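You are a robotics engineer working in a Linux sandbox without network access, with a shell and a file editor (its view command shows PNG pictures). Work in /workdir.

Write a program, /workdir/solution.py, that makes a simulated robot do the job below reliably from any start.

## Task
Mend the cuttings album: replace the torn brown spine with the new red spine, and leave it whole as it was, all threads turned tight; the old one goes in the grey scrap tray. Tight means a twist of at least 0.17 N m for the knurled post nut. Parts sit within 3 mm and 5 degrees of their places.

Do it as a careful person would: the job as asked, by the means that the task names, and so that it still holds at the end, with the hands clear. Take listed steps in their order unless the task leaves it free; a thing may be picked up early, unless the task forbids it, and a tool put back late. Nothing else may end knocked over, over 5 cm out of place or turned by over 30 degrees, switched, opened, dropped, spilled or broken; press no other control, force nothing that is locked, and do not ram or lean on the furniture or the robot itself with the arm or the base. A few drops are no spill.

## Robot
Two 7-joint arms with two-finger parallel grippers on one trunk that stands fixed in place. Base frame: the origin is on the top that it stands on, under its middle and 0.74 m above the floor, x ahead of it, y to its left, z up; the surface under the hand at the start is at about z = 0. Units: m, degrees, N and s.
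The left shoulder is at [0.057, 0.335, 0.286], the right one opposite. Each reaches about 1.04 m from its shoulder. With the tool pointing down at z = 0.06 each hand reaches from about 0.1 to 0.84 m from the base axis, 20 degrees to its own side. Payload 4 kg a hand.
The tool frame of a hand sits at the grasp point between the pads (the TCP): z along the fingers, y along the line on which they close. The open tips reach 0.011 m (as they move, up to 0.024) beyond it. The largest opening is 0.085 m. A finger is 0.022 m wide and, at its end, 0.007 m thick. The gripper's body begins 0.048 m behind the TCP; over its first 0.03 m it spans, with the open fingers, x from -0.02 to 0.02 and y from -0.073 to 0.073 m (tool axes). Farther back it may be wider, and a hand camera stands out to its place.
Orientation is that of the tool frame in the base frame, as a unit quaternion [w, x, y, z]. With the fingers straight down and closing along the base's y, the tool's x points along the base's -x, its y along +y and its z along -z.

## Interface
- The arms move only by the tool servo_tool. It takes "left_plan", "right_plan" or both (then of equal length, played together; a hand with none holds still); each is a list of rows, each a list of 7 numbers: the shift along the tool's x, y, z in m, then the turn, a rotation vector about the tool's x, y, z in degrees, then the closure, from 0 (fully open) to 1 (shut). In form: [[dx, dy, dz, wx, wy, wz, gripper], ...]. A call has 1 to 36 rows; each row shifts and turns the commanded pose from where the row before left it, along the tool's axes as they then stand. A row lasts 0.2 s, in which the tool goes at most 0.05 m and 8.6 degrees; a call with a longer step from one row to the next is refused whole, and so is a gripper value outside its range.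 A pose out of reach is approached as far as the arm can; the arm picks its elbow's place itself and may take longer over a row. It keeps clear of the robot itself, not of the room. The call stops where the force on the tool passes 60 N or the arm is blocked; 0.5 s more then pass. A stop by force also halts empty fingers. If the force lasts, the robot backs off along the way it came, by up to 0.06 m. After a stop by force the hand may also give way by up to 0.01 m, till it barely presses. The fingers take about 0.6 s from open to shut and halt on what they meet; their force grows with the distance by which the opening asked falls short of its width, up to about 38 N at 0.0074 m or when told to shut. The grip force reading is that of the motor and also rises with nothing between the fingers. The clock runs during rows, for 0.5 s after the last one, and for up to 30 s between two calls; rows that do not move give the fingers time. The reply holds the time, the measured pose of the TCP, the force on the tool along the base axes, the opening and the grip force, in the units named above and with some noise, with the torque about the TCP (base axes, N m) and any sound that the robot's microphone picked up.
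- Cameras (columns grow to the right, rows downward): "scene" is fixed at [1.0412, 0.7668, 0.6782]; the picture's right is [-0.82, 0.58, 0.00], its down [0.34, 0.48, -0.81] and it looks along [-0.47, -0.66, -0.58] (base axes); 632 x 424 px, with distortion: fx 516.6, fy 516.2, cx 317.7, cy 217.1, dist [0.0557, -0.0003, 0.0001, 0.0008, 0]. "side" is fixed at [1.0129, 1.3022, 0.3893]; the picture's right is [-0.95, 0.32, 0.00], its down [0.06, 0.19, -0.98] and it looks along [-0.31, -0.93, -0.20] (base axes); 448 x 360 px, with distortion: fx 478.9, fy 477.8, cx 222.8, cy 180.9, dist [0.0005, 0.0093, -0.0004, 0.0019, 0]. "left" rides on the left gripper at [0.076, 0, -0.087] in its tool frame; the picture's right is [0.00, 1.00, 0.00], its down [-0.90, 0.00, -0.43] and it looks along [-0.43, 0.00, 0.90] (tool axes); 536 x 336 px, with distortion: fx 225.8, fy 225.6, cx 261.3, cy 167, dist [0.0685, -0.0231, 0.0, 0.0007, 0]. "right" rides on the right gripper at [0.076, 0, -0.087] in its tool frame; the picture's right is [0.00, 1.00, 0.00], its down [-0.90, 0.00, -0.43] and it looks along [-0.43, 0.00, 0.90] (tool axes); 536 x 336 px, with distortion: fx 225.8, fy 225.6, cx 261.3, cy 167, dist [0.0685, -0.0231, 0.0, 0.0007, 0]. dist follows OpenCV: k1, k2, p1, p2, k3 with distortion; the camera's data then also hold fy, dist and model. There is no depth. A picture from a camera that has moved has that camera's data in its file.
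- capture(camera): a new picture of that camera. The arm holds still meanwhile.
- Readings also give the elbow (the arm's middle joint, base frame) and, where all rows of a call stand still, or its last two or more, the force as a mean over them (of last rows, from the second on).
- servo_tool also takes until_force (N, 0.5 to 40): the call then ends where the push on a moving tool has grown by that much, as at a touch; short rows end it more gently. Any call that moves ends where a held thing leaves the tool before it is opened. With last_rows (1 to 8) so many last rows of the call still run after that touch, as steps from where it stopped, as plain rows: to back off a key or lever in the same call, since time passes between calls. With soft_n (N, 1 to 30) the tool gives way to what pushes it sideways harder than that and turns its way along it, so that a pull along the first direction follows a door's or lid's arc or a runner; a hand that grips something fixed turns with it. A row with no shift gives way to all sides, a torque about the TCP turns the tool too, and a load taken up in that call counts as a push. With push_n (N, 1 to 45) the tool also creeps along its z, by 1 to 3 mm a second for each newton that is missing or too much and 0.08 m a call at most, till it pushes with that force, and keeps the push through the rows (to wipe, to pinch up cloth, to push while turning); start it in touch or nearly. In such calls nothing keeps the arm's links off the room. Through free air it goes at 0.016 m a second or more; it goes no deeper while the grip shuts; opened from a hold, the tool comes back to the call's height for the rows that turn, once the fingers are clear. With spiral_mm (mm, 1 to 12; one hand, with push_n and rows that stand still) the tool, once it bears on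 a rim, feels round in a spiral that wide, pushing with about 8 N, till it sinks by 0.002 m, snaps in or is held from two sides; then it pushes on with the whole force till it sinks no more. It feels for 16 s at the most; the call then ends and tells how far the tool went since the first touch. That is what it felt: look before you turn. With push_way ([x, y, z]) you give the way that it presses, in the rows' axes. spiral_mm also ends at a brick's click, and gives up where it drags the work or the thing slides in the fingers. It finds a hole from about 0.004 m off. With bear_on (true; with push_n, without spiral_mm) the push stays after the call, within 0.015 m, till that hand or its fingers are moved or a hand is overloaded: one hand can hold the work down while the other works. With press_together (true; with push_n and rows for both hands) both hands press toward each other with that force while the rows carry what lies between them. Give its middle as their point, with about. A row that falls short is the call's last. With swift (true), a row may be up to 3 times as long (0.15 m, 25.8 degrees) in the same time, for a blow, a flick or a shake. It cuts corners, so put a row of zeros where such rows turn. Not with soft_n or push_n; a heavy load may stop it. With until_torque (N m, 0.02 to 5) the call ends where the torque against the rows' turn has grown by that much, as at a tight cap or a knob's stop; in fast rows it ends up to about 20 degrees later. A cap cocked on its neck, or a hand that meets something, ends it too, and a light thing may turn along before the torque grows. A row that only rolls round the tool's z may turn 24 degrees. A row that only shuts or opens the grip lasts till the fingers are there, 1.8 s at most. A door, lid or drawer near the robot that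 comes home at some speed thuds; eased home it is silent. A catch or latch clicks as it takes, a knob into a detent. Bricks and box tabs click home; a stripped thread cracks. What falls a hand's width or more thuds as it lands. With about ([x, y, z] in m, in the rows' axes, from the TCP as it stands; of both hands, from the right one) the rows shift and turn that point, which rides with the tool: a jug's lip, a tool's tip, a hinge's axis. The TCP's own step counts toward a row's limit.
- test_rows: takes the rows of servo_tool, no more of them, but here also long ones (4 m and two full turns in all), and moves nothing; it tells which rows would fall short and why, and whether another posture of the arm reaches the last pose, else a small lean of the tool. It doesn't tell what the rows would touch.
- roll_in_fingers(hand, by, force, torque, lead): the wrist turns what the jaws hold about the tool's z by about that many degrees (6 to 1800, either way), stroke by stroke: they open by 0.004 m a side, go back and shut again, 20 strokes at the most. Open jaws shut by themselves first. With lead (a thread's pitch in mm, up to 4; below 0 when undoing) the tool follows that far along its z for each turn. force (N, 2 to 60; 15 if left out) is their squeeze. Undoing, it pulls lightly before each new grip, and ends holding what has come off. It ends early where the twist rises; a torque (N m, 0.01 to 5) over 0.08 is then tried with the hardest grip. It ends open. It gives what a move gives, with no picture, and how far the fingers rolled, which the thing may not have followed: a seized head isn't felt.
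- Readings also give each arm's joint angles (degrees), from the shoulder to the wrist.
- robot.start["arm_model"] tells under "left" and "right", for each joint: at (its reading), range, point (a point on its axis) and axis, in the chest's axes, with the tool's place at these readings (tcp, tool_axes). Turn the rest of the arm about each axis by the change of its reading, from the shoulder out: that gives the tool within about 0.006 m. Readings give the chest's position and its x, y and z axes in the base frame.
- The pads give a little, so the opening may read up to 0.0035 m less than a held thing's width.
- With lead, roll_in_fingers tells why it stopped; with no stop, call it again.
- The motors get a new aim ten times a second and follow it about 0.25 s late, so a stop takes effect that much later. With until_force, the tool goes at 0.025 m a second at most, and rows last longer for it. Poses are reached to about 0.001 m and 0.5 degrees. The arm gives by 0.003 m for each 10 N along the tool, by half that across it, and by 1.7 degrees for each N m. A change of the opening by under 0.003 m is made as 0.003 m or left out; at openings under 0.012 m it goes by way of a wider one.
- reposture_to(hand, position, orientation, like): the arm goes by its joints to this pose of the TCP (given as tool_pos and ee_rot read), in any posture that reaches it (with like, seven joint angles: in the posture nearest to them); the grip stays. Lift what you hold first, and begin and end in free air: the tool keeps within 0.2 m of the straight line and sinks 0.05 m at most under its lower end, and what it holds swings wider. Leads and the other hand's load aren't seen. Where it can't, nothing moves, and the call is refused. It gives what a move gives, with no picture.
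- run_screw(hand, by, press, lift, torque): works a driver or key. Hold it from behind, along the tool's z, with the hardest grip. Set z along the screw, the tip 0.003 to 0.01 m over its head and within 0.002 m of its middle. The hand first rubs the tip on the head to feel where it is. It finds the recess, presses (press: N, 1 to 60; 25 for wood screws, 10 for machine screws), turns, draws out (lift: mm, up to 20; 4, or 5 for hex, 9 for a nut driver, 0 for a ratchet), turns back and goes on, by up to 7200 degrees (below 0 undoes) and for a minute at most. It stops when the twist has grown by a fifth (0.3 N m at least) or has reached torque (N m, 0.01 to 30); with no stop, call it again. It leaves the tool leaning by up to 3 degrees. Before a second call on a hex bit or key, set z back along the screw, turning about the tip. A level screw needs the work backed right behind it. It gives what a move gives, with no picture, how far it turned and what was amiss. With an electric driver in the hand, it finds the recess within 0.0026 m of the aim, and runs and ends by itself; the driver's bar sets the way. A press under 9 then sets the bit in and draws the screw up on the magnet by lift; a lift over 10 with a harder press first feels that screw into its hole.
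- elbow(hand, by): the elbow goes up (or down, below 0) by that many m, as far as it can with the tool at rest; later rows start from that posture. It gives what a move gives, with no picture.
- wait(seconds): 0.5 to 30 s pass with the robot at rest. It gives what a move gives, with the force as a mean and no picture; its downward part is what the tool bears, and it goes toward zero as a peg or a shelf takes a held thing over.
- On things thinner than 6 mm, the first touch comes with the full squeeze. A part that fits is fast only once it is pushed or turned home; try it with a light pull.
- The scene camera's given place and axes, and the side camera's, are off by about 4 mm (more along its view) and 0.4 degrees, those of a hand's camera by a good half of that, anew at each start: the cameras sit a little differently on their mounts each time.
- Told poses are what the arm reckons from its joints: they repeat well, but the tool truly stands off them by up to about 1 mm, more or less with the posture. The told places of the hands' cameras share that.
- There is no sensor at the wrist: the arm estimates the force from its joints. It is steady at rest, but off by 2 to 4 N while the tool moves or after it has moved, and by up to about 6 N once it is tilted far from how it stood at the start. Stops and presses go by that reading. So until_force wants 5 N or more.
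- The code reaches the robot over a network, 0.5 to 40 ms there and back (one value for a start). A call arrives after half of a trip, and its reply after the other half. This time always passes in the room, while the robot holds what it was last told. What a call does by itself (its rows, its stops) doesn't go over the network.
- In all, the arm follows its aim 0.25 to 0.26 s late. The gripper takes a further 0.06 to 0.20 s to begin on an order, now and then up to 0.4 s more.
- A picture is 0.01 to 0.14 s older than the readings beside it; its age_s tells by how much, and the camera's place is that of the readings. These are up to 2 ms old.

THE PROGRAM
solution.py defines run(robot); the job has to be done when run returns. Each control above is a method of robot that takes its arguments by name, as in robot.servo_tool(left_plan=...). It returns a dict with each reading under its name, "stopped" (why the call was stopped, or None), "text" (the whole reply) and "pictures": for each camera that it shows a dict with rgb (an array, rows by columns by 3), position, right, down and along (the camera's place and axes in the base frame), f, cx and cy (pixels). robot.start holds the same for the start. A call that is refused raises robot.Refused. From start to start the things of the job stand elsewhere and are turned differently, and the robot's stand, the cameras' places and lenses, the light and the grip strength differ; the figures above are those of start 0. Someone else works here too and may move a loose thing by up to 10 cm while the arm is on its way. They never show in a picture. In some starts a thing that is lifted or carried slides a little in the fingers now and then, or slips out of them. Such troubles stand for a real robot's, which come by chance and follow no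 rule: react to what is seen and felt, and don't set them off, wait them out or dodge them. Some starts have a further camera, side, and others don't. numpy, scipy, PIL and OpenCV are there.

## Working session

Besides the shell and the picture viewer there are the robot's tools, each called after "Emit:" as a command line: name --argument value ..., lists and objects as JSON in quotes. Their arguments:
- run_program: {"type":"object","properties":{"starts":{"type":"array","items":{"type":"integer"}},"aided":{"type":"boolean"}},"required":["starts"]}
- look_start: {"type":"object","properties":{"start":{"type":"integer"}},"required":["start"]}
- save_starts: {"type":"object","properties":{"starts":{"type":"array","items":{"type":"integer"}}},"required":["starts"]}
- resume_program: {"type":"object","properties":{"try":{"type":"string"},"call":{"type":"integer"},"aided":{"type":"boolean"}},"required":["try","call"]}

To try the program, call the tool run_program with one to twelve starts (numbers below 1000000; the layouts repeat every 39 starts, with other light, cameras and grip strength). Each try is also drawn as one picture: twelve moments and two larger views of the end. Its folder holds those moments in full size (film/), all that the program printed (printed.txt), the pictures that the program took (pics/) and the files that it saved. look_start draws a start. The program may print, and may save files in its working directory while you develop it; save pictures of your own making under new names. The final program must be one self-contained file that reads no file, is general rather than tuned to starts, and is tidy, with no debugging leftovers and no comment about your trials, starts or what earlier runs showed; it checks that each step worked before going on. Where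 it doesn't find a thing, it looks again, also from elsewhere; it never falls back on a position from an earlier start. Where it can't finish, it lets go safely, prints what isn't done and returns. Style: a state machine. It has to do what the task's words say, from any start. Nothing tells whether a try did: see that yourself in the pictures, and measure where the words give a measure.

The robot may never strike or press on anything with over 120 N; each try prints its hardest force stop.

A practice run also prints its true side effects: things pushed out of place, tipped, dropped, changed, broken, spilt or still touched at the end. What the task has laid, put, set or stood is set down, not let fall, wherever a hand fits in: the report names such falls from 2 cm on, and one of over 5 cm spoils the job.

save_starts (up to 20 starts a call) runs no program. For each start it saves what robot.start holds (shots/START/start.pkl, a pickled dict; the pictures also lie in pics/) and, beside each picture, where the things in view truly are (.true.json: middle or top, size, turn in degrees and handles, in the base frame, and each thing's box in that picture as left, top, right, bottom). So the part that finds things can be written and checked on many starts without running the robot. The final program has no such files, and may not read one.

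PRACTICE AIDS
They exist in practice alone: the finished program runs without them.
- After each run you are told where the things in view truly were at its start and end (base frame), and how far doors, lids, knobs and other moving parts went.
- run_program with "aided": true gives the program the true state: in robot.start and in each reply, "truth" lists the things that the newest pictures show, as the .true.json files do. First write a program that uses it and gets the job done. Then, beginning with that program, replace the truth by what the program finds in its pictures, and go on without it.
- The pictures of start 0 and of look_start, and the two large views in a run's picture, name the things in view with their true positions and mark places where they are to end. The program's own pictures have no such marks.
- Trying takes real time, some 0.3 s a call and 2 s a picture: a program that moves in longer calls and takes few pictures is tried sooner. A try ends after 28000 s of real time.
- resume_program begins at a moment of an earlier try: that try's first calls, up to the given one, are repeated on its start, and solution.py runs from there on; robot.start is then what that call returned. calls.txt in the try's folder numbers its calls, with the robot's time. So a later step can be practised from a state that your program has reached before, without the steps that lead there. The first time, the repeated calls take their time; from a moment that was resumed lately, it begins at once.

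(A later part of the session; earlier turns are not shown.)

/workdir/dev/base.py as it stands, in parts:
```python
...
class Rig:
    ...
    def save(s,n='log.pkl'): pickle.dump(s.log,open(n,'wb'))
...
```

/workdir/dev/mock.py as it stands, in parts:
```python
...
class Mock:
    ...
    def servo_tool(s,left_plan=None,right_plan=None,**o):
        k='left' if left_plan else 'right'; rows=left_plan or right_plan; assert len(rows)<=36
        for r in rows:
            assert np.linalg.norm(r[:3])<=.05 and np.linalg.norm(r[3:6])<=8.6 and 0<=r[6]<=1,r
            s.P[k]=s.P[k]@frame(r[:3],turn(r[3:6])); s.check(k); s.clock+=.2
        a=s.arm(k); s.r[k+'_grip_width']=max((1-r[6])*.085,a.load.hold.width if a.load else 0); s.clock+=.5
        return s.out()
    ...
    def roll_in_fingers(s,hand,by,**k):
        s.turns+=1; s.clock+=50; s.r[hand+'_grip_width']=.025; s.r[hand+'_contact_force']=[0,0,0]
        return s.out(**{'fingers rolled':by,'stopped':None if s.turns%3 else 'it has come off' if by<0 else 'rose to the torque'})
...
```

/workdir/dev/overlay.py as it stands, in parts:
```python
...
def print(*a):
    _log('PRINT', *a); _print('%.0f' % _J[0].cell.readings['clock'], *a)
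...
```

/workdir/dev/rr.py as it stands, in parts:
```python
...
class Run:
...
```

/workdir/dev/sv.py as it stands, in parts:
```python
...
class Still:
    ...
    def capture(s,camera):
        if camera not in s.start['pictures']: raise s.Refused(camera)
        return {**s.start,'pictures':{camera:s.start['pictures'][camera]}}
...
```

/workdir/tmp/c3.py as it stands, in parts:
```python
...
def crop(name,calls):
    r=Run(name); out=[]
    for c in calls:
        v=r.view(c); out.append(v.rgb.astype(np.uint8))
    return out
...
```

```bash
cd /workdir && sed -n '/^38[0-9] \|^39[0-9] \|^40[0-2] \|^44[0-9] \|^45[0-2] \|^50[5-9] \|^51[01] /p' runs/037_start230/moves.txt | cut -c1-330; ls runs/037_start230/pics | tail -30; cat dev/rr.py
```

```text
380 777.7 servo l n1 | 407.5 92.0 76.8 y178.1 p-0.2 r-0.1 | e -0.5 -0.4 0.3 y0.1 p-0.2 r0.1 | J [ 37  34   4 109  -4  38 -29] el [0.25 0.19 0.64] F [1.6, 0.7, -0.7] w36.4 ["left joints allow a turn about the tool's z of: [270.0, -200.0]"]
381 778.4 servo l n1 | 407.4 92.1 76.8 y178.1 p0.1 r0.3 | e -0.6 -0.5 0.3 y0.1 p0.1 r-0.3 | J [ 37  33   4 110  -4  37 -28] el [0.25 0.19 0.64] F [1.3, 0.1, 0.3] w36.4 ["left joints allow a turn about the tool's z of: [270.0, -200.0]"]
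382 779.1 servo l n1 | 408.2 91.0 76.7 y178.6 p-0.2 r-0.1 | e 0.3 0.6 0.4 y-0.5 p-0.2 r0.1 | J [ 37  34   4 109  -4  38 -29] el [0.25 0.19 0.64] F [0.1, -0.5, -1.1] w36.4 ["left joints allow a turn about the tool's z of: [270.0, -200.0]"]
383 781.6 servo l n10 | 408.4 91.8 56.7 y178.1 p-0.2 r-0.1 | e 0.4 -0.2 0.4 y0.1 p-0.2 r0.1 | J [ 37  36   4 110  -4  34 -28] el [0.26 0.19 0.63] F [0.1, -0.1, 0.6] w36.4 ["left joints allow a turn about the tool's z of: [270.0, -200.0]"]
384 783.2 servo l n1 | 408.3 92.2 57.5 y178.1 p0.1 r0.3 | e -0.1 -0.4 -0.8 y-0.0 p0.4 r-0.5 | J [ 37  36   4 111  -4  34 -28] el [0.26 0.19 0.63] F [1.4, -0.4, 1.0] w24.0 ["left joints allow a turn about the tool's z of: [270.0, -200.0]"]
385 787.7 servo l n20 | 408.6 91.8 97.0 y178.1 p0.1 r0.3 | e 0.3 0.4 -0.3 y0.0 p0.0 r0.0 | J [ 37  31   4 109  -4  40 -29] el [0.24 0.2  0.65] F [1.0, -0.5, -1.8] w24.0 ["left joints allow a turn about the tool's z of: [270.0, -200.0]"]
386 788.4 servo l n1 | 408.7 91.8 96.9 y178.1 p0.1 r-0.3 | e 0.1 -0.1 -0.2 y-0.0 p0.1 r0.3 | J [ 38  31   5 108  -3  41 -30] el [0.24 0.2  0.64] F [0.4, 0.2, -2.0] w24.0 ["left joints allow a turn about the tool's z of: [270.0, -200.0]"]
388 790.4 servo l n3 | 504.2 78.8 97.1 y178.2 p0.0 r0.0 | e -0.6 0.1 -0.2 y-0.0 p0.0 r0.0 | J [ 32  40   4  90  -4  50 -24] el [0.29 0.19 0.61] F [1.3, -0.6, 0.2] w24.0 ["left joints allow a turn about the tool's z of: [250.0, -190.0]"]
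389 791.1 servo l n1 | 504.1 79.2 90.4 y178.2 p-0.1 r0.0 | e -0.8 -0.3 0.4 y-0.0 p-0.1 r-0.0 | J [ 32  40   4  91  -4  49 -24] el [0.29 0.19 0.61] F [0.3, -0.1, 0.4] w24.0 ["left joints allow a turn about the tool's z of: [250.0, -190.0]"]
390 791.9 servo l n1 | 505.4 79.0 91.1 y178.2 p-0.1 r0.0 | e 0.6 -0.2 -0.3 y-0.0 p-0.1 r-0.0 | J [ 32  40   4  90  -4  49 -24] el [0.3  0.19 0.61] F [0.7, -0.4, -0.4] w24.0 ["left joints allow a turn about the tool's z of: [250.0, -190.0]"]
391 792.6 servo l n1 | 504.6 78.2 90.6 y178.2 p-0.1 r0.0 | e -0.2 0.7 0.2 y-0.0 p-0.1 r-0.0 | J [ 32  40   4  90  -4  49 -24] el [0.29 0.19 0.61] F [1.2, 0.0, -0.5] w24.0 ["left joints allow a turn about the tool's z of: [250.0, -190.0]"]
392 793.3 servo l n1 | 505.5 79.4 90.8 y178.2 p-0.1 r0.0 | e 0.6 -0.6 -0.0 y-0.0 p-0.1 r-0.0 | J [ 32  40   4  90  -4  49 -24] el [0.3  0.19 0.61] F [1.6, -0.6, -1.4] w24.0 ["left joints allow a turn about the tool's z of: [250.0, -190.0]"]
393 794.1 servo l n1 | 504.8 78.6 90.2 y178.1 p0.2 r0.2 | e -0.0 0.3 0.6 y0.1 p0.2 r-0.2 | J [ 32  40   4  91  -4  49 -24] el [0.29 0.19 0.61] F [1.4, 0.0, -1.0] w24.0 ["left joints allow a turn about the tool's z of: [250.0, -190.0]"]
395 794.9 servo l n1 | 504.5 78.6 91.6 y178.1 p-0.1 r-0.1 | e -0.6 0.1 -0.9 y0.1 p-0.1 r0.1 | J [ 32  40   4  90  -4  49 -24] el [0.29 0.19 0.61] F [1.3, 0.1, -1.2] w24.0 ["left joints allow a turn about the tool's z of: [250.0, -190.0]"]
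396 795.8 servo l n1 | 504.8 78.9 90.5 y178.1 p-0.1 r0.0 | e -0.3 -0.2 0.2 y0.1 p-0.1 r-0.0 | J [ 32  40   4  90  -4  49 -24] el [0.29 0.19 0.61] F [0.1, -0.6, -1.2] w24.0 ["left joints allow a turn about the tool's z of: [250.0, -190.0]"]
397 796.5 servo l n1 | 504.8 78.8 90.6 y178.1 p-0.1 r0.0 | e -0.3 -0.1 0.1 y0.1 p-0.1 r-0.0 | J [ 32  40   4  90  -4  49 -24] el [0.29 0.19 0.61] F [0.2, -0.5, -1.2] w24.0 ["left joints allow a turn about the tool's z of: [250.0, -190.0]"]
398 797.2 servo l n1 | 505.2 77.9 90.4 y178.6 p0.6 r-0.0 | e 0.1 0.8 0.3 y-0.5 p0.6 r0.0 | J [ 32  40   5  91  -4  48 -25] el [0.29 0.19 0.61] F [0.7, -0.8, -1.7] w24.0 ["left joints allow a turn about the tool's z of: [250.0, -190.0]"]
399 798.7 servo l n6 | 505.2 78.8 83.6 y178.2 p-0.2 r-0.1 | e 0.1 -0.1 -3.9 y-0.0 p-0.2 r0.1 | J [ 32  41   4  90  -4  49 -24] el [0.3  0.19 0.6 ] F [1.2, 0.8, -4.4] w24.0 ["left joints allow a turn about the tool's z of: [250.0, -190.0]", "stopped in row 5 (left hand): the force on the tool changed by as much as was asked; the 
400 821.5 roll_ l n0 | 507.0 77.3 87.1 y128.0 p0.1 r-0.2 | e  | J [24 42 -9 90  8 49 16] el [0.32 0.22 0.6 ] F [0.8, -2.0, 1.2] w0.0 ['fingers rolled: 230.0', 'strokes: 2', 'stopped: the grip shut on nothing']
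401 822.4 servo l n1 | 507.0 77.3 87.0 y128.0 p0.1 r-0.2 | e -0.0 0.0 0.1 y0.0 p0.0 r0.0 | J [24 42 -9 90  8 49 16] el [0.32 0.22 0.6 ] F [0.8, -1.9, 1.2] w10.0 ["left joints allow a turn about the tool's z of: [200.0, -240.0]"]
402 823.8 servo l n4 | 506.7 77.0 119.3 y128.0 p0.2 r-0.2 | e 0.1 0.4 0.7 y-0.0 p0.1 r0.1 | J [ 23  39 -10  88   8  54  16] el [0.3  0.23 0.61] F [1.0, -0.9, -2.0] w10.0 ["left joints allow a turn about the tool's z of: [200.0, -240.0]"]
440 872.2 servo l n2 | 504.5 78.0 99.0 y178.3 p0.5 r0.2 | e -0.4 0.8 -0.2 y0.0 p0.5 r-0.2 | J [ 31  39   3  91  -2  50 -26] el [0.29 0.2  0.61] F [1.7, -1.1, -0.4] w24.8 ["left joints allow a turn about the tool's z of: [250.0, -190.0]"]
441 873.0 servo l n1 | 505.2 79.5 91.5 y178.3 p-0.1 r-0.3 | e 0.2 -0.7 1.3 y0.0 p-0.1 r0.3 | J [ 31  40   3  90  -2  50 -26] el [0.3  0.19 0.61] F [0.4, -1.0, -1.5] w24.8 ["left joints allow a turn about the tool's z of: [250.0, -190.0]"]
442 873.7 servo l n1 | 504.9 78.4 92.9 y178.3 p0.3 r-0.1 | e -0.0 0.4 -0.1 y0.0 p0.3 r0.1 | J [ 31  40   3  91  -2  49 -26] el [0.3  0.19 0.61] F [1.1, 0.0, -1.6] w24.8 ["left joints allow a turn about the tool's z of: [250.0, -190.0]"]
443 874.4 servo l n1 | 505.2 78.9 92.9 y178.3 p0.0 r0.3 | e 0.3 -0.1 -0.1 y0.0 p0.0 r-0.3 | J [ 31  40   2  90  -2  49 -26] el [0.3  0.2  0.61] F [1.2, 0.8, -1.4] w24.8 ["left joints allow a turn about the tool's z of: [250.0, -190.0]"]
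444 875.1 servo l n1 | 505.3 78.8 92.7 y178.3 p-0.3 r-0.1 | e 0.4 0.0 0.1 y0.0 p-0.3 r0.1 | J [ 31  40   3  90  -2  50 -26] el [0.3  0.2  0.61] F [1.0, 0.6, -1.8] w24.8 ["left joints allow a turn about the tool's z of: [250.0, -190.0]"]
445 875.8 servo l n1 | 504.8 78.7 92.6 y178.3 p0.3 r-0.1 | e -0.1 0.1 0.2 y0.0 p0.3 r0.1 | J [ 31  40   3  91  -2  49 -26] el [0.3  0.19 0.61] F [1.1, 0.3, -1.0] w24.8 ["left joints allow a turn about the tool's z of: [250.0, -190.0]"]
447 876.5 servo l n1 | 503.6 79.3 92.9 y178.3 p-0.1 r0.3 | e -0.8 -0.1 -0.3 y0.2 p-0.1 r-0.3 | J [ 31  40   2  91  -2  49 -26] el [0.3  0.2  0.61] F [1.1, 0.6, -1.2] w24.8 ["left joints allow a turn about the tool's z of: [250.0, -190.0]"]
448 877.2 servo l n1 | 504.9 79.2 92.5 y178.9 p-0.0 r-0.5 | e 0.5 -0.0 0.1 y-0.4 p-0.0 r0.5 | J [ 31  40   3  90  -2  50 -26] el [0.3  0.19 0.61] F [0.2, 0.0, -0.7] w24.8 ["left joints allow a turn about the tool's z of: [250.0, -190.0]"]
449 878.0 servo l n1 | 504.5 79.1 92.4 y178.3 p-0.1 r0.3 | e 0.1 0.1 0.2 y0.2 p-0.1 r-0.3 | J [ 31  40   2  91  -2  49 -26] el [0.3  0.2  0.61] F [2.9, -0.1, -0.4] w24.8 ["left joints allow a turn about the tool's z of: [250.0, -190.0]"]
450 878.7 servo l n1 | 504.6 78.7 92.5 y178.3 p-0.0 r-0.3 | e 0.2 0.5 0.1 y0.2 p-0.0 r0.3 | J [ 31  40   3  90  -2  50 -26] el [0.3  0.19 0.61] F [0.9, -1.0, -1.9] w24.8 ["left joints allow a turn about the tool's z of: [250.0, -190.0]"]
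451 880.4 servo l n6 | 504.5 78.8 84.5 y178.6 p-0.1 r0.1 | e 0.1 0.4 -2.9 y-0.2 p-0.1 r-0.1 | J [ 31  41   3  91  -2  48 -26] el [0.3  0.19 0.6 ] F [0.8, 0.3, 0.7] w24.8 ["left joints allow a turn about the tool's z of: [250.0, -190.0]", "stopped in row 6 (left hand): the force on the tool changed by as much as was asked; the co
452 901.8 roll_ l n0 | 504.4 79.1 83.4 y58.4 p0.2 r0.3 | e  | J [ 12  45 -29  90  26  52  72] el [0.35 0.28 0.58] F [1.3, -0.9, 0.5] w37.6 ['fingers rolled: 300.0', 'strokes: 3']
506 1083.8 servo l n1 | 500.5 -71.7 91.7 y163.6 p0.0 r0.1 | e -0.1 0.2 -0.4 y-0.2 p0.0 r-0.1 | J [ 42  50  -2  69   1  60 -27] el [0.31 0.12 0.56] F [0.8, -0.6, -0.7] w24.0 ["left joints allow a turn about the tool's z of: [230.0, -180.0]"]
507 1084.5 servo l n1 | 500.6 -70.9 90.3 y163.2 p0.1 r-0.2 | e -0.3 -0.6 1.0 y0.2 p0.1 r0.2 | J [ 42  50  -1  70   2  60 -26] el [0.3  0.12 0.55] F [1.4, -0.2, 0.7] w24.0 ["left joints allow a turn about the tool's z of: [230.0, -180.0]"]
508 1085.2 servo l n1 | 501.5 -72.1 92.1 y163.3 p0.1 r-0.2 | e 0.9 0.3 -0.8 y0.0 p0.1 r0.2 | J [ 42  50  -1  69   2  61 -26] el [0.3  0.12 0.55] F [1.2, 0.1, 0.5] w24.0 ["left joints allow a turn about the tool's z of: [230.0, -180.0]"]
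509 1085.9 servo l n1 | 500.5 -71.0 91.0 y163.3 p-0.2 r0.3 | e -0.3 -0.5 0.3 y0.0 p-0.2 r-0.3 | J [ 41  50  -2  70   1  60 -26] el [0.31 0.12 0.56] F [2.3, 0.5, -0.5] w24.0 ["left joints allow a turn about the tool's z of: [230.0, -180.0]"]
510 1087.5 servo l n6 | 500.7 -71.6 84.3 y163.3 p-0.1 r0.2 | e 0.0 0.0 -4.0 y0.0 p-0.1 r-0.2 | J [ 41  51  -2  70   1  60 -26] el [0.31 0.12 0.55] F [-0.4, -0.3, 1.9] w24.0 ["left joints allow a turn about the tool's z of: [230.0, -180.0]", "stopped in row 5 (left hand): the force on the tool changed by as much as was asked; the
511 1108.5 roll_ l n0 | 500.5 -70.5 83.5 y43.7 p0.1 r0.3 | e  | J [ 28  54 -29  69  26  63  77] el [0.36 0.17 0.53] F [1.6, -1.0, -0.3] w36.0 ['fingers rolled: 300.0', 'strokes: 3']
504_left.json
504_left.png
515_left.json
515_left.png
522_left.json
522_left.png
527_left.json
527_left.png
532_left.json
532_left.png
539_left.json
539_left.png
561_left.json
561_left.png
565_left.json
565_left.png
570_left.json
570_left.png
571_left.json
571_left.png
577_left.json
577_left.png
582_left.json
582_left.png
583_left.json
583_left.png
588_left.json
588_left.png
593_left.json
593_left.png
"""helpers to replay the recorded views and fits of a run"""
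exec(open('/workdir/dev/v1.py').read())
import json,re
class Run:
    def __init__(s,name):
        s.dir=glob.glob(f'/workdir/runs/{name}*')[0]; s.rec=pickle.load(open(s.dir+'/rec.pkl','rb'))
        s.v={c:d for k,c,d in s.rec if k=='view'}
        s.files={}; s.wood={side:wood_tone(np.array(Image.open(min(glob.glob(f'{s.dir}/pics/*_{side}.png'),key=lambda f:int(os.path.basename(f).split('_')[0]))).convert('RGB'),np.float32)) for side in('left','right')}
        for side in('left','right'):
            fs=sorted(glob.glob(f'{s.dir}/pics/*_{side}.png'),key=lambda f:int(os.path.basename(f).split('_')[0]))[1:]
            cs=[c for c,d in s.v.items() if d['side']==side]
            s.files.update(zip(cs,fs))
    def view(s,c,mount=None):
        d=s.v[c]; T=d['told']
        p=dict(rgb=np.array(Image.open(s.files[c]).convert('RGB')),right=T[:3,0],down=T[:3,1],along=T[:3,2],position=T[:3,3],f=d['focal'][0],fy=d['focal'][1],cx=d['centre'][0]+.5,cy=d['centre'][1]+.5,dist=d['dist'])
        v=View(p,d['mount'] if mount is None else mount,s.wood[d['side']]); v.tool=d['tool']; v.opening=d['opening']; v.n=c
        return v.hide(d['tool'],finger_hulls(d['opening']))
    def fit(s,i):
        f=dict(s.rec[i][2]); f['shape']=globals()[f['shape']]; f['others']=[(globals()[n],p) for n,p in f['others']]
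        f['views']=[s.view(c,f['mount']) for c in f['views'] if c is not None]; return f
    def show(s,i,k=2,pose=None):
        f=s.fit(i); return [draw(v,[(f['shape'],f['pose'] if pose is None else pose,f['others'])],k) for v in f['views']]
    def redo(s,i,**kw):
        f=s.fit(i); f.update(kw); return measure(f['views'],f['shape'],f['guess'],f['spread'],f['slide']*(f['shape'] is not NUT),f['others'],f['reach'])
```

```bash
cd /workdir && ls runs/037_start230 runs/037_start230/film; cat runs/037_start230/printed.txt; grep -a "^399 " runs/037_start230/moves.txt | cut -c200-; sed -n '398,402p' runs/037_start230/calls.txt | cut -c1-250
python3 - <<'E'
import glob,re
for d in sorted(glob.glob('runs/0[23]*')):
    try: L=open(d+'/log.txt',errors='ignore').read().split('\n')
    except: continue
    for i,l in enumerate(L):
        if 'roll_' in l and (' 300.0 ' in l or 'nothing' in l) and 'servo' in L[i-1]:
            m=re.search(r'z([\d.]+) w([\d.]+) F (\[.*?\])',L[i-1]); n=re.search(r'z([\d.]+) w([\d.]+) F (\[.*?\])',l)
            fz=eval(m[3])[2]
            if fz<-2.5 or 'nothing' in l: print(d,m[1],m[3],'->',n[1],n[3],'nothing' in l)
E
```

```text
runs/037_start230:
calls.txt
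film
film.png
log.txt
moves.txt
pics
printed.txt
rec.pkl
solution.py

runs/037_start230/film:
00_0s.png
01_17s.png
02_33s.png
03_57s.png
04_76s.png
05_273s.png
06_380s.png
07_564s.png
08_660s.png
09_821s.png
10_1046s.png
11_1297s.png
822 Trouble while turning the post nuts tight: there is no nut between the fingers.
1297 The album is mended.
about the tool's z of: [250.0, -190.0]", "stopped in row 5 (left hand): the force on the tool changed by as much as was asked; the commanded pose now lies on the row's line, as far along as the tool got"]
398 797.2 s servo_tool
399 798.7 s servo_tool
400 821.5 s roll_in_fingers
401 822.4 s servo_tool
402 823.8 s servo_tool
runs/037_start229 84.5 [-0.1, -0.6, -3.9] -> 84.4 [-0.2, 2.1, -0.5] False
runs/037_start230 83.6 [1.2, 0.8, -4.4] -> 87.1 [0.8, -2.0, 1.2] True
```

```bash
cd /workdir && python3 - <<'E'
exec(open('dev/rr.py').read())
r=Run('037_start230')
ims=[]
for c in (387,394,446):
    im=Image.open(r.files[c]).convert('RGB').crop((160,90,370,300)).resize((630,630),Image.LANCZOS); ims.append(im)
W=Image.new('RGB',(1890,630))
for i,im in enumerate(ims): W.paste(im,(630*i,0))
W.save('tmp/o.png')
E
python3 - <<'E'
import glob,re
import numpy as np
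A=[]
for d in sorted(glob.glob('/workdir/runs/0[123]*')):
    try: L=open(d+'/log.txt',errors='ignore').read().split('\n')
    except: continue
    for i,l in enumerate(L):
        if 'roll_' in l and (' 300.0 ' in l or 'nothing' in l) and 'servo' in L[i-1]:
            m=re.search(r'z([\d.]+) w([\d.]+) F (\[.*?\])',L[i-1]); n=re.search(r'z([\d.]+) w([\d.]+) F (\[.*?\])',l)
            A.append((float(m[1]),eval(m[3])[2],float(n[1]),'nothing' in l))
            if 'nothing' in l: print(d,L[i-1],l)
A=np.array(A); print(len(A),np.percentile(A[:,0],[0,5,50,95,100]),np.percentile(A[:,1],[0,5,50,95,100]),np.percentile(A[:,2]-A[:,0],[0,5,50,95,100]))
E
```

```text
/workdir/runs/037_start230  798.7 #399    servo l  stopped in row 5 (left hand): the force on the tool changed by as much z83.6 w24.0 F [1.2, 0.8, -4.4] J3,7 4 -24  821.5 #400    roll_ l 230.0 the grip shut on nothing z87.1 w0.0 F [0.8, -2.0, 1.2] J3,7 -9 16
46 [83.2   83.425 84.85  89.4   90.   ] [-4.4   -2.075  1.     2.925  3.   ] [-1.5   -1.275 -0.7   -0.3    3.5  ]
```

View /workdir/tmp/o.png

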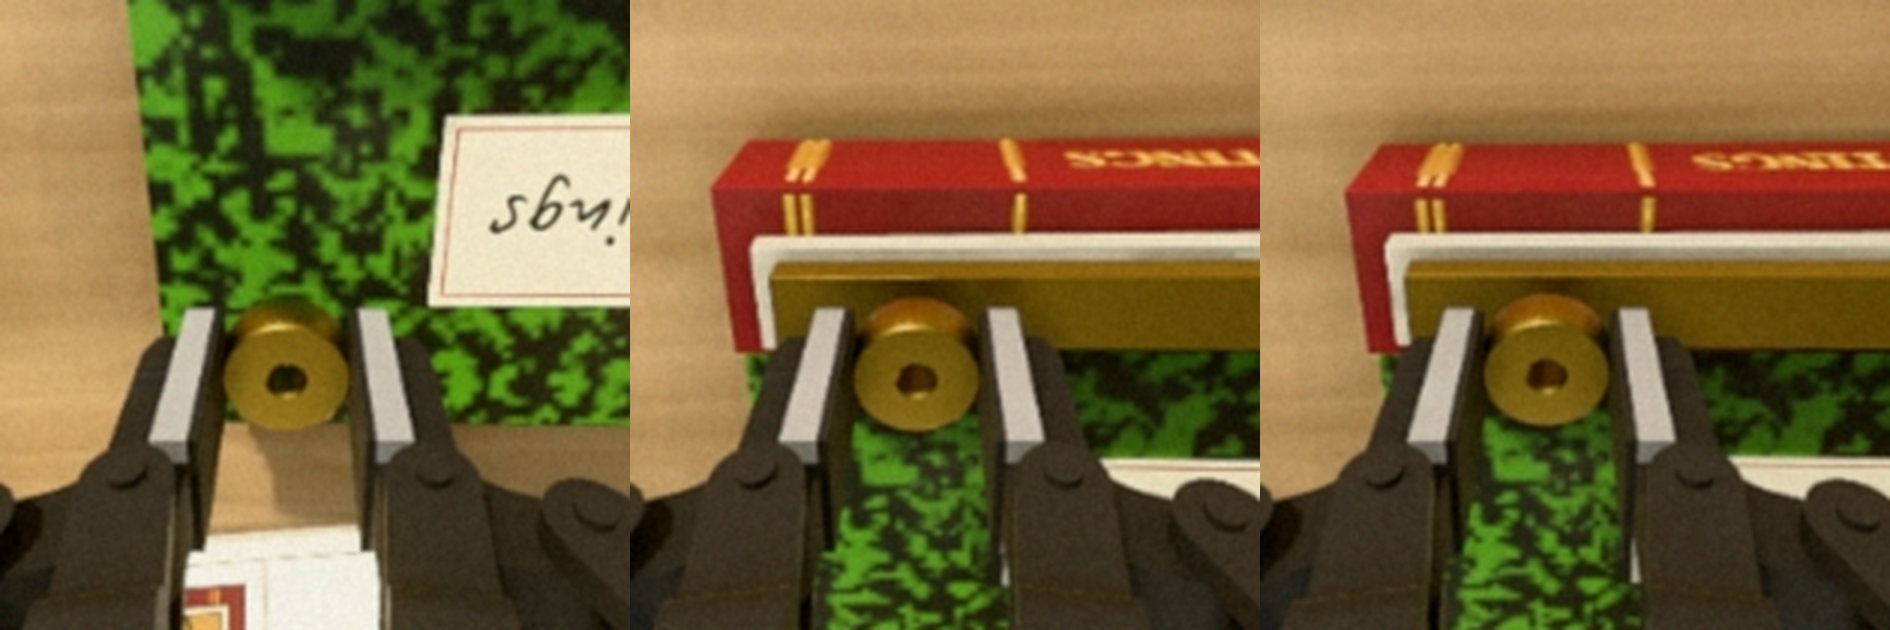

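```bash
cd /workdir && cat > solution.py <<'E'
import numpy as np
def run(robot):
    def show(tag, r): print(tag, r['left_tool_pos'], r['left_contact_force'], r['left_torque'], r['left_grip_width'], r.get('stopped'), r.get('fingers rolled'))
    show('start', robot.start)
    robot.capture(camera='left')
    show('wait', robot.wait(seconds=0.5))
    for k in range(3):
        show('roll', robot.roll_in_fingers(hand='left', by=100, lead=1.0, force=15, torque=0.35))
        robot.capture(camera='left')
E
```

```text
(no output)
```

Emit:
resume_program --try "037_start230" --call 399

```text
start 230: the program ran to its end; ended at 836 s after 8 calls; force stops 0; side effects: none; picture: runs/038_start230/film.png
truly, at the start (base frame, m): green album block middle [0.436, 0.006, 0.03], turned 88.0 degrees; new red spine middle [0.529, 0.378, 0.026], turned -96.0 degrees; packing strip middle [0.501, 0.004, 0.043], turned 88.0 degrees; brass clamp bar middle [0.501, 0.004, 0.05], turned 88.0 degrees; knurled post nut middle [0.499, -0.071, 0.059], turned 88.0 degrees; knurled post nut middle [0.504, 0.079, 0.059], turned 88.0 degrees; torn brown spine middle [0.503, 0.004, 0.023], turned 88.0 degrees; grey scrap tray top [0.493, -0.328, 0.004], turned 93.0 degrees; grey scrap tray middle [0.493, -0.328, 0.015], turned 93.0 degrees; album leaflet middle [0.186, 0.049, 0.133], turned 95.0 degrees; spine rest middle [0.542, 0.338, 0.018], turned 91.0 degrees; small yellow t-shirt middle [0.302, -0.503, 0.043], its own corners (two of the hem, then the upper outer ends) [[0.365, -0.515, 0.007], [0.286, -0.527, 0.007], [0.279, -0.435, 0.026], [0.357, -0.56, 0.006]], the middle of its top edge [0.211, -0.449, 0.006], 15% lying open; small linen hamper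 middle [0.305, -0.502, 0.045], turned 90.0 degrees
truly, at the end (base frame, m): green album block middle [0.437, 0.007, 0.03], turned 88.0 degrees; new red spine middle [0.505, 0.004, 0.023], turned 88.0 degrees; packing strip middle [0.503, 0.005, 0.043], turned 88.0 degrees; brass clamp bar middle [0.503, 0.004, 0.05], turned 88.0 degrees; knurled post nut middle [0.404, -0.077, 0.037], turned 88.0 degrees; knurled post nut middle [0.505, 0.079, 0.064], turned 133.0 degrees; torn brown spine middle [0.503, -0.329, 0.008], turned 94.0 degrees; grey scrap tray top [0.493, -0.328, 0.004], turned 93.0 degrees; spine rest middle [0.542, 0.338, 0.018], turned 91.0 degrees; album leaflet middle [0.186, 0.049, 0.133], turned 95.0 degrees; black recorder knob middle [0.512, 0.062, -0.252], turned 90.0 degrees; cream recorder knob middle [0.512, 0.114, -0.252], turned 90.0 degrees; red recorder knob middle [0.512, 0.166, -0.252], turned 90.0 degrees; birch parts tray middle [0.46, 0.14, -0.259], turned 90.0 degrees; head cover middle [0.505, -0.06, -0.249], turned 90.0 degrees; small yellow t-shirt middle [0.302, -0.503, 0.043], its own corners (two of the hem, then the upper outer ends) [[0.365, -0.515, 0.007], [0.286, -0.527, 0.007], [0.279, -0.435, 0.026], [0.357, -0.56, 0.006]], the middle of its top edge [0.211, -0.449, 0.006], 15% lying open
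start [0.5049, 0.0791, 0.0837] [1.2, 0.8, -4.4] [0.14, 0.37, 0.02] 0.024 stopped in row 5 (left hand): the force on the tool changed by as much as was asked; the commanded pose now lies on the row's line, as far along as the tool got None
wait [0.5063, 0.0789, 0.0858] [1.4, -1.0, -1.3] [0.12, 0.21, 0.06] 0.024 None None
roll [0.5052, 0.0793, 0.085] [1.9, -0.7, -0.2] [0.16, 0.34, 0.02] 0.0364 None 100.0
roll [0.5056, 0.0789, 0.0847] [1.2, 0.3, 0.3] [-0.04, 0.28, 0.0] 0.0364 None 100.0
roll [0.5054, 0.0795, 0.0841] [1.7, -1.2, -1.4] [0.2, 0.32, 0.12] 0.0364 None 100.0
```

```bash
cd /workdir && cat > solution.py <<'E'
import numpy as np
def run(robot):
    def show(tag, r): print(tag, r['left_tool_pos'], r['left_contact_force'], r['left_torque'], r['left_grip_width'], r.get('stopped'), r.get('fingers rolled'), r['clock'])
    show('start', robot.start)
    g = 1 - 0.017 / 0.085
    r = robot.servo_tool(left_plan=[[0, 0, 0, 0, 0, 0, g]] * 6, push_n=4)
    show('push', r); print(r['text'][-400:])
    show('wait', robot.wait(seconds=0.5))
    for k in range(3):
        show('roll', robot.roll_in_fingers(hand='left', by=100, lead=1.0, force=15, torque=0.35))
E
```

```text
(no output)
```

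Emit:
resume_program --try "037_start230" --call 399

```text
start 230: the program ran to its end; ended at 837 s after 5 calls; force stops 0; side effects: none; picture: runs/039_start230/film.png
truly, at the start (base frame, m): green album block middle [0.436, 0.006, 0.03], turned 88.0 degrees; new red spine middle [0.529, 0.378, 0.026], turned -96.0 degrees; packing strip middle [0.501, 0.004, 0.043], turned 88.0 degrees; brass clamp bar middle [0.501, 0.004, 0.05], turned 88.0 degrees; knurled post nut middle [0.499, -0.071, 0.059], turned 88.0 degrees; knurled post nut middle [0.504, 0.079, 0.059], turned 88.0 degrees; torn brown spine middle [0.503, 0.004, 0.023], turned 88.0 degrees; grey scrap tray top [0.493, -0.328, 0.004], turned 93.0 degrees; grey scrap tray middle [0.493, -0.328, 0.015], turned 93.0 degrees; album leaflet middle [0.186, 0.049, 0.133], turned 95.0 degrees; spine rest middle [0.542, 0.338, 0.018], turned 91.0 degrees; small yellow t-shirt middle [0.302, -0.503, 0.043], its own corners (two of the hem, then the upper outer ends) [[0.365, -0.515, 0.007], [0.286, -0.527, 0.007], [0.279, -0.435, 0.026], [0.357, -0.56, 0.006]], the middle of its top edge [0.211, -0.449, 0.006], 15% lying open; small linen hamper middle [0.305, -0.502, 0.045], turned 90.0 degrees
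truly, at the end (base frame, m): green album block middle [0.437, 0.006, 0.03], turned 88.0 degrees; new red spine middle [0.505, 0.004, 0.023], turned 88.0 degrees; packing strip middle [0.503, 0.004, 0.043], turned 88.0 degrees; brass clamp bar middle [0.503, 0.004, 0.05], turned 88.0 degrees; knurled post nut middle [0.405, -0.076, 0.037], turned 87.0 degrees; knurled post nut middle [0.505, 0.079, 0.064], turned 132.0 degrees; torn brown spine middle [0.503, -0.329, 0.008], turned 94.0 degrees; grey scrap tray top [0.493, -0.328, 0.004], turned 93.0 degrees; spine rest middle [0.542, 0.338, 0.018], turned 91.0 degrees; album leaflet middle [0.186, 0.049, 0.133], turned 95.0 degrees; black recorder knob middle [0.512, 0.062, -0.252], turned 90.0 degrees; cream recorder knob middle [0.512, 0.114, -0.252], turned 90.0 degrees; red recorder knob middle [0.512, 0.166, -0.252], turned 90.0 degrees; birch parts tray middle [0.46, 0.14, -0.259], turned 90.0 degrees; head cover middle [0.505, -0.06, -0.249], turned 90.0 degrees; small yellow t-shirt middle [0.302, -0.503, 0.043], its own corners (two of the hem, then the upper outer ends) [[0.365, -0.515, 0.007], [0.286, -0.527, 0.007], [0.279, -0.435, 0.026], [0.357, -0.56, 0.006]], the middle of its top edge [0.211, -0.449, 0.006], 15% lying open
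start [0.5049, 0.0791, 0.0837] [1.2, 0.8, -4.4] [0.14, 0.37, 0.02] 0.024 stopped in row 5 (left hand): the force on the tool changed by as much as was asked; the commanded pose now lies on the row's line, as far along as the tool got None 798.7
push [0.5069, 0.0782, 0.0845] [0.1, -0.3, 3.0] [0.02, 0.25, 0.13] 0.024 None None 800.4
]
right_mean force: [0.17, 0.52, -1.81]
right_torque: [0.1, -0.18, 0.25]
right_grip_width: 0.0556
right_grasp_force: 0.1
right_joint angles: [-1.0, -8.5, -10.0, 109.8, -1.6, 78.6, 97.5]
right_elbow: [-0.004, -0.3342, 0.7019]
left joints allow a turn about the tool's z of: [250.0, -190.0]
chest position: [0.0001, 0.0001, 0.2858]
chest axes: [[1.0, 0.0, 0.0001], [0.0, 1.0, 0.0], [-0.0001, 0.0, 1.0]]
wait [0.5069, 0.0782, 0.0845] [0.3, -0.4, 3.0] [0.02, 0.25, 0.12] 0.024 None None 801.4
roll [0.5056, 0.0798, 0.0803] [1.6, -1.7, 0.4] [0.16, 0.25, 0.09] 0.0364 None 100.0 808.8
roll [0.5062, 0.0789, 0.08] [1.9, 0.0, 0.0] [0.01, 0.41, 0.09] 0.036 None 100.0 816.4
roll [0.5056, 0.0791, 0.0797] [0.8, 0.9, 0.7] [-0.15, 0.2, 0.01] 0.036 None 100.0 837.3
```

```bash
cd /workdir && python3 - <<'E'
import glob,re
import numpy as np
A=[]
for d in sorted(glob.glob('/workdir/runs/0[123]*')):
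    try: L=open(d+'/log.txt',errors='ignore').read().split('\n')
    except: continue
    h=None
    for i,l in enumerate(L):
        if 'held post nut' in l: h=[float(x) for x in l.split()[6:9]]
        if 'roll_' in l and (' 300.0 ' in l or 'nothing' in l) and 'servo' in L[i-1]:
            m=re.search(r'z([\d.]+) w([\d.]+) F (\[.*?\])',L[i-1]); n=re.search(r'z([\d.]+) w([\d.]+) F (\[.*?\])',l)
            c=L[i-1].split()[1][1:]
            mv=[x for x in open(d+'/moves.txt',errors='ignore') if x.startswith(c+' ')][0]
            e=mv.split('|')[2].split()[1:3]
            print(d[-12:], 'top %.1f'%(float(m[1])+h[2]), 'Fz',eval(m[3])[2], 'dz %.1f'%(float(n[1])-float(m[1])), 'exy',e)
E
```

```text
030_start192 top 69.1 Fz -0.2 dz -1.2 exy ['0.2', '-0.2']
030_start192 top 71.1 Fz 0.0 dz -0.8 exy ['0.2', '-0.2']
030_start199 top 71.8 Fz 0.3 dz -0.3 exy ['1.6', '-0.2']
030_start199 top 70.4 Fz -1.3 dz -0.8 exy ['-0.5', '0.4']
030_start209 top 69.0 Fz 0.9 dz -0.5 exy ['0.0', '-0.2']
030_start209 top 67.8 Fz -2.2 dz -0.5 exy ['-0.5', '0.2']
030_start210 top 70.9 Fz 2.1 dz -1.4 exy ['-0.2', '-1.0']
030_start210 top 71.3 Fz 1.9 dz -0.8 exy ['0.2', '-0.1']
030_start211 top 68.3 Fz 2.4 dz -0.9 exy ['-0.2', '0.1']
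030_start211 top 71.4 Fz 1.9 dz -1.0 exy ['0.0', '-0.2']
030_start212 top 69.1 Fz 1.4 dz -1.0 exy ['0.0', '-0.6']
030_start212 top 70.3 Fz 0.4 dz -1.1 exy ['0.2', '-0.4']
030_start213 top 71.4 Fz -0.2 dz -0.4 exy ['0.5', '-0.2']
030_start213 top 71.6 Fz 0.6 dz -1.2 exy ['0.0', '-0.2']
030_start214 top 69.1 Fz 0.8 dz -1.1 exy ['-0.2', '-0.2']
030_start215 top 69.9 Fz 1.7 dz -0.5 exy ['-0.3', '0.1']
030_start215 top 71.9 Fz 1.6 dz -0.4 exy ['0.6', '0.0']
030_start216 top 71.2 Fz 3.0 dz -1.2 exy ['0.7', '-0.3']
030_start216 top 70.5 Fz -0.3 dz -0.4 exy ['-0.3', '-2.0']
030_start217 top 71.3 Fz 1.0 dz -0.5 exy ['0.0', '-0.4']
030_start217 top 71.3 Fz 1.4 dz -0.7 exy ['0.1', '0.1']
030_start218 top 70.0 Fz -0.3 dz -1.0 exy ['0.5', '-0.0']
030_start218 top 68.7 Fz -0.4 dz -1.1 exy ['-0.5', '-0.1']
037_start219 top 69.0 Fz 3.0 dz -1.2 exy ['0.4', '-0.2']
037_start219 top 69.1 Fz 2.0 dz -0.6 exy ['-0.3', '-0.3']
037_start220 top 69.4 Fz 1.0 dz -0.4 exy ['0.6', '0.1']
037_start220 top 68.4 Fz 1.8 dz -0.7 exy ['-0.7', '-0.5']
037_start221 top 70.2 Fz 1.5 dz -0.5 exy ['0.4', '-0.5']
037_start221 top 70.1 Fz 1.7 dz -1.3 exy ['0.1', '0.2']
037_start222 top 69.9 Fz 2.7 dz -0.5 exy ['0.1', '-0.5']
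037_start222 top 69.8 Fz 3.0 dz -1.1 exy ['0.1', '0.2']
037_start223 top 68.9 Fz -0.4 dz -0.6 exy ['0.4', '0.2']
037_start223 top 69.1 Fz 0.5 dz -0.3 exy ['-0.5', '-0.1']
037_start224 top 69.5 Fz 1.4 dz -0.8 exy ['-0.1', '-0.5']
037_start224 top 69.8 Fz 2.0 dz -0.5 exy ['-0.1', '0.4']
037_start225 top 68.5 Fz 0.7 dz -0.6 exy ['0.0', '-0.6']
037_start225 top 69.2 Fz 1.4 dz -1.2 exy ['-0.4', '-0.3']
037_start226 top 68.5 Fz -1.7 dz -0.6 exy ['0.4', '0.0']
037_start227 top 69.9 Fz -0.4 dz -0.7 exy ['-0.3', '-0.5']
037_start227 top 68.6 Fz 1.4 dz -1.5 exy ['-0.1', '0.5']
037_start228 top 69.1 Fz 1.8 dz -0.6 exy ['0.2', '-0.3']
037_start229 top 72.0 Fz 0.7 dz -0.5 exy ['-0.2', '-0.2']
037_start229 top 68.9 Fz -3.9 dz -0.1 exy ['-0.3', '0.3']
037_start230 top 68.9 Fz -4.4 dz 3.5 exy ['0.1', '-0.1']
037_start230 top 67.9 Fz 0.7 dz -1.1 exy ['0.1', '0.4']
037_start230 top 69.0 Fz 1.9 dz -0.8 exy ['0.0', '0.0']
```

```bash
cd /workdir && python3 - <<'E'
import glob,re,collections
C=collections.Counter()
for d in sorted(glob.glob('/workdir/runs/0[123]*')):
    try: L=open(d+'/log.txt',errors='ignore').read().split('\n')
    except: continue
    n=0; st=''; z=[]
    for l in L:
        w=l.split()
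        if len(w)==3 and w[2].isupper(): 
            if n: print(d[-12:],st,'gave up',n,z)
            st=w[2]; n=0; z=[]
        if 'lowered False' in l and st.startswith('FIT'): n+=1; z.append(w[6])
        if 'lowered True' in l and st.startswith('FIT'):
            C[st,n]+=1
            if n: print(d[-12:],st,n,z)
            n=0; z=[]
print(C)
E
```

```text
/015_start41 FIT_SPINE 1 ['26.1']
/015_start65 FIT_STRIP 1 ['19.7']
/016_start52 FIT_SPINE 1 ['26.6']
/018_start59 FIT_SPINE 1 ['26.6']
/018_start59 FIT_BAR 1 ['3.3']
/019_start41 FIT_SPINE 1 ['26.0']
/019_start66 FIT_SPINE 1 ['22.2']
021_start147 FIT_BAR 1 ['16.5']
028_start181 FIT_SPINE 1 ['25.1']
028_start186 FIT_SPINE 1 ['25.1']
029_start195 FIT_SPINE 1 ['23.9']
030_start214 FIT_SPINE 1 ['25.6']
030_start217 FIT_BAR gave up 1 ['3.8']
034_start199 FIT_STRIP 3 ['2.6', '2.5', '2.9']
037_start222 FIT_STRIP gave up 2 ['10.2', '8.7']
037_start222 FIT_STRIP gave up 4 ['11.8', '11.2', '10.5', '9.6']
037_start224 FIT_SPINE 1 ['20.4']
037_start227 FIT_SPINE 2 ['20.6', '20.7']
Counter({('FIT_SPINE', 0): 171, ('FIT_BAR', 0): 106, ('FIT_STRIP', 0): 103, ('FIT_SPINE', 1): 10, ('FIT_BAR', 1): 2, ('FIT_STRIP', 1): 1, ('FIT_STRIP', 3): 1, ('FIT_SPINE', 2): 1})
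```

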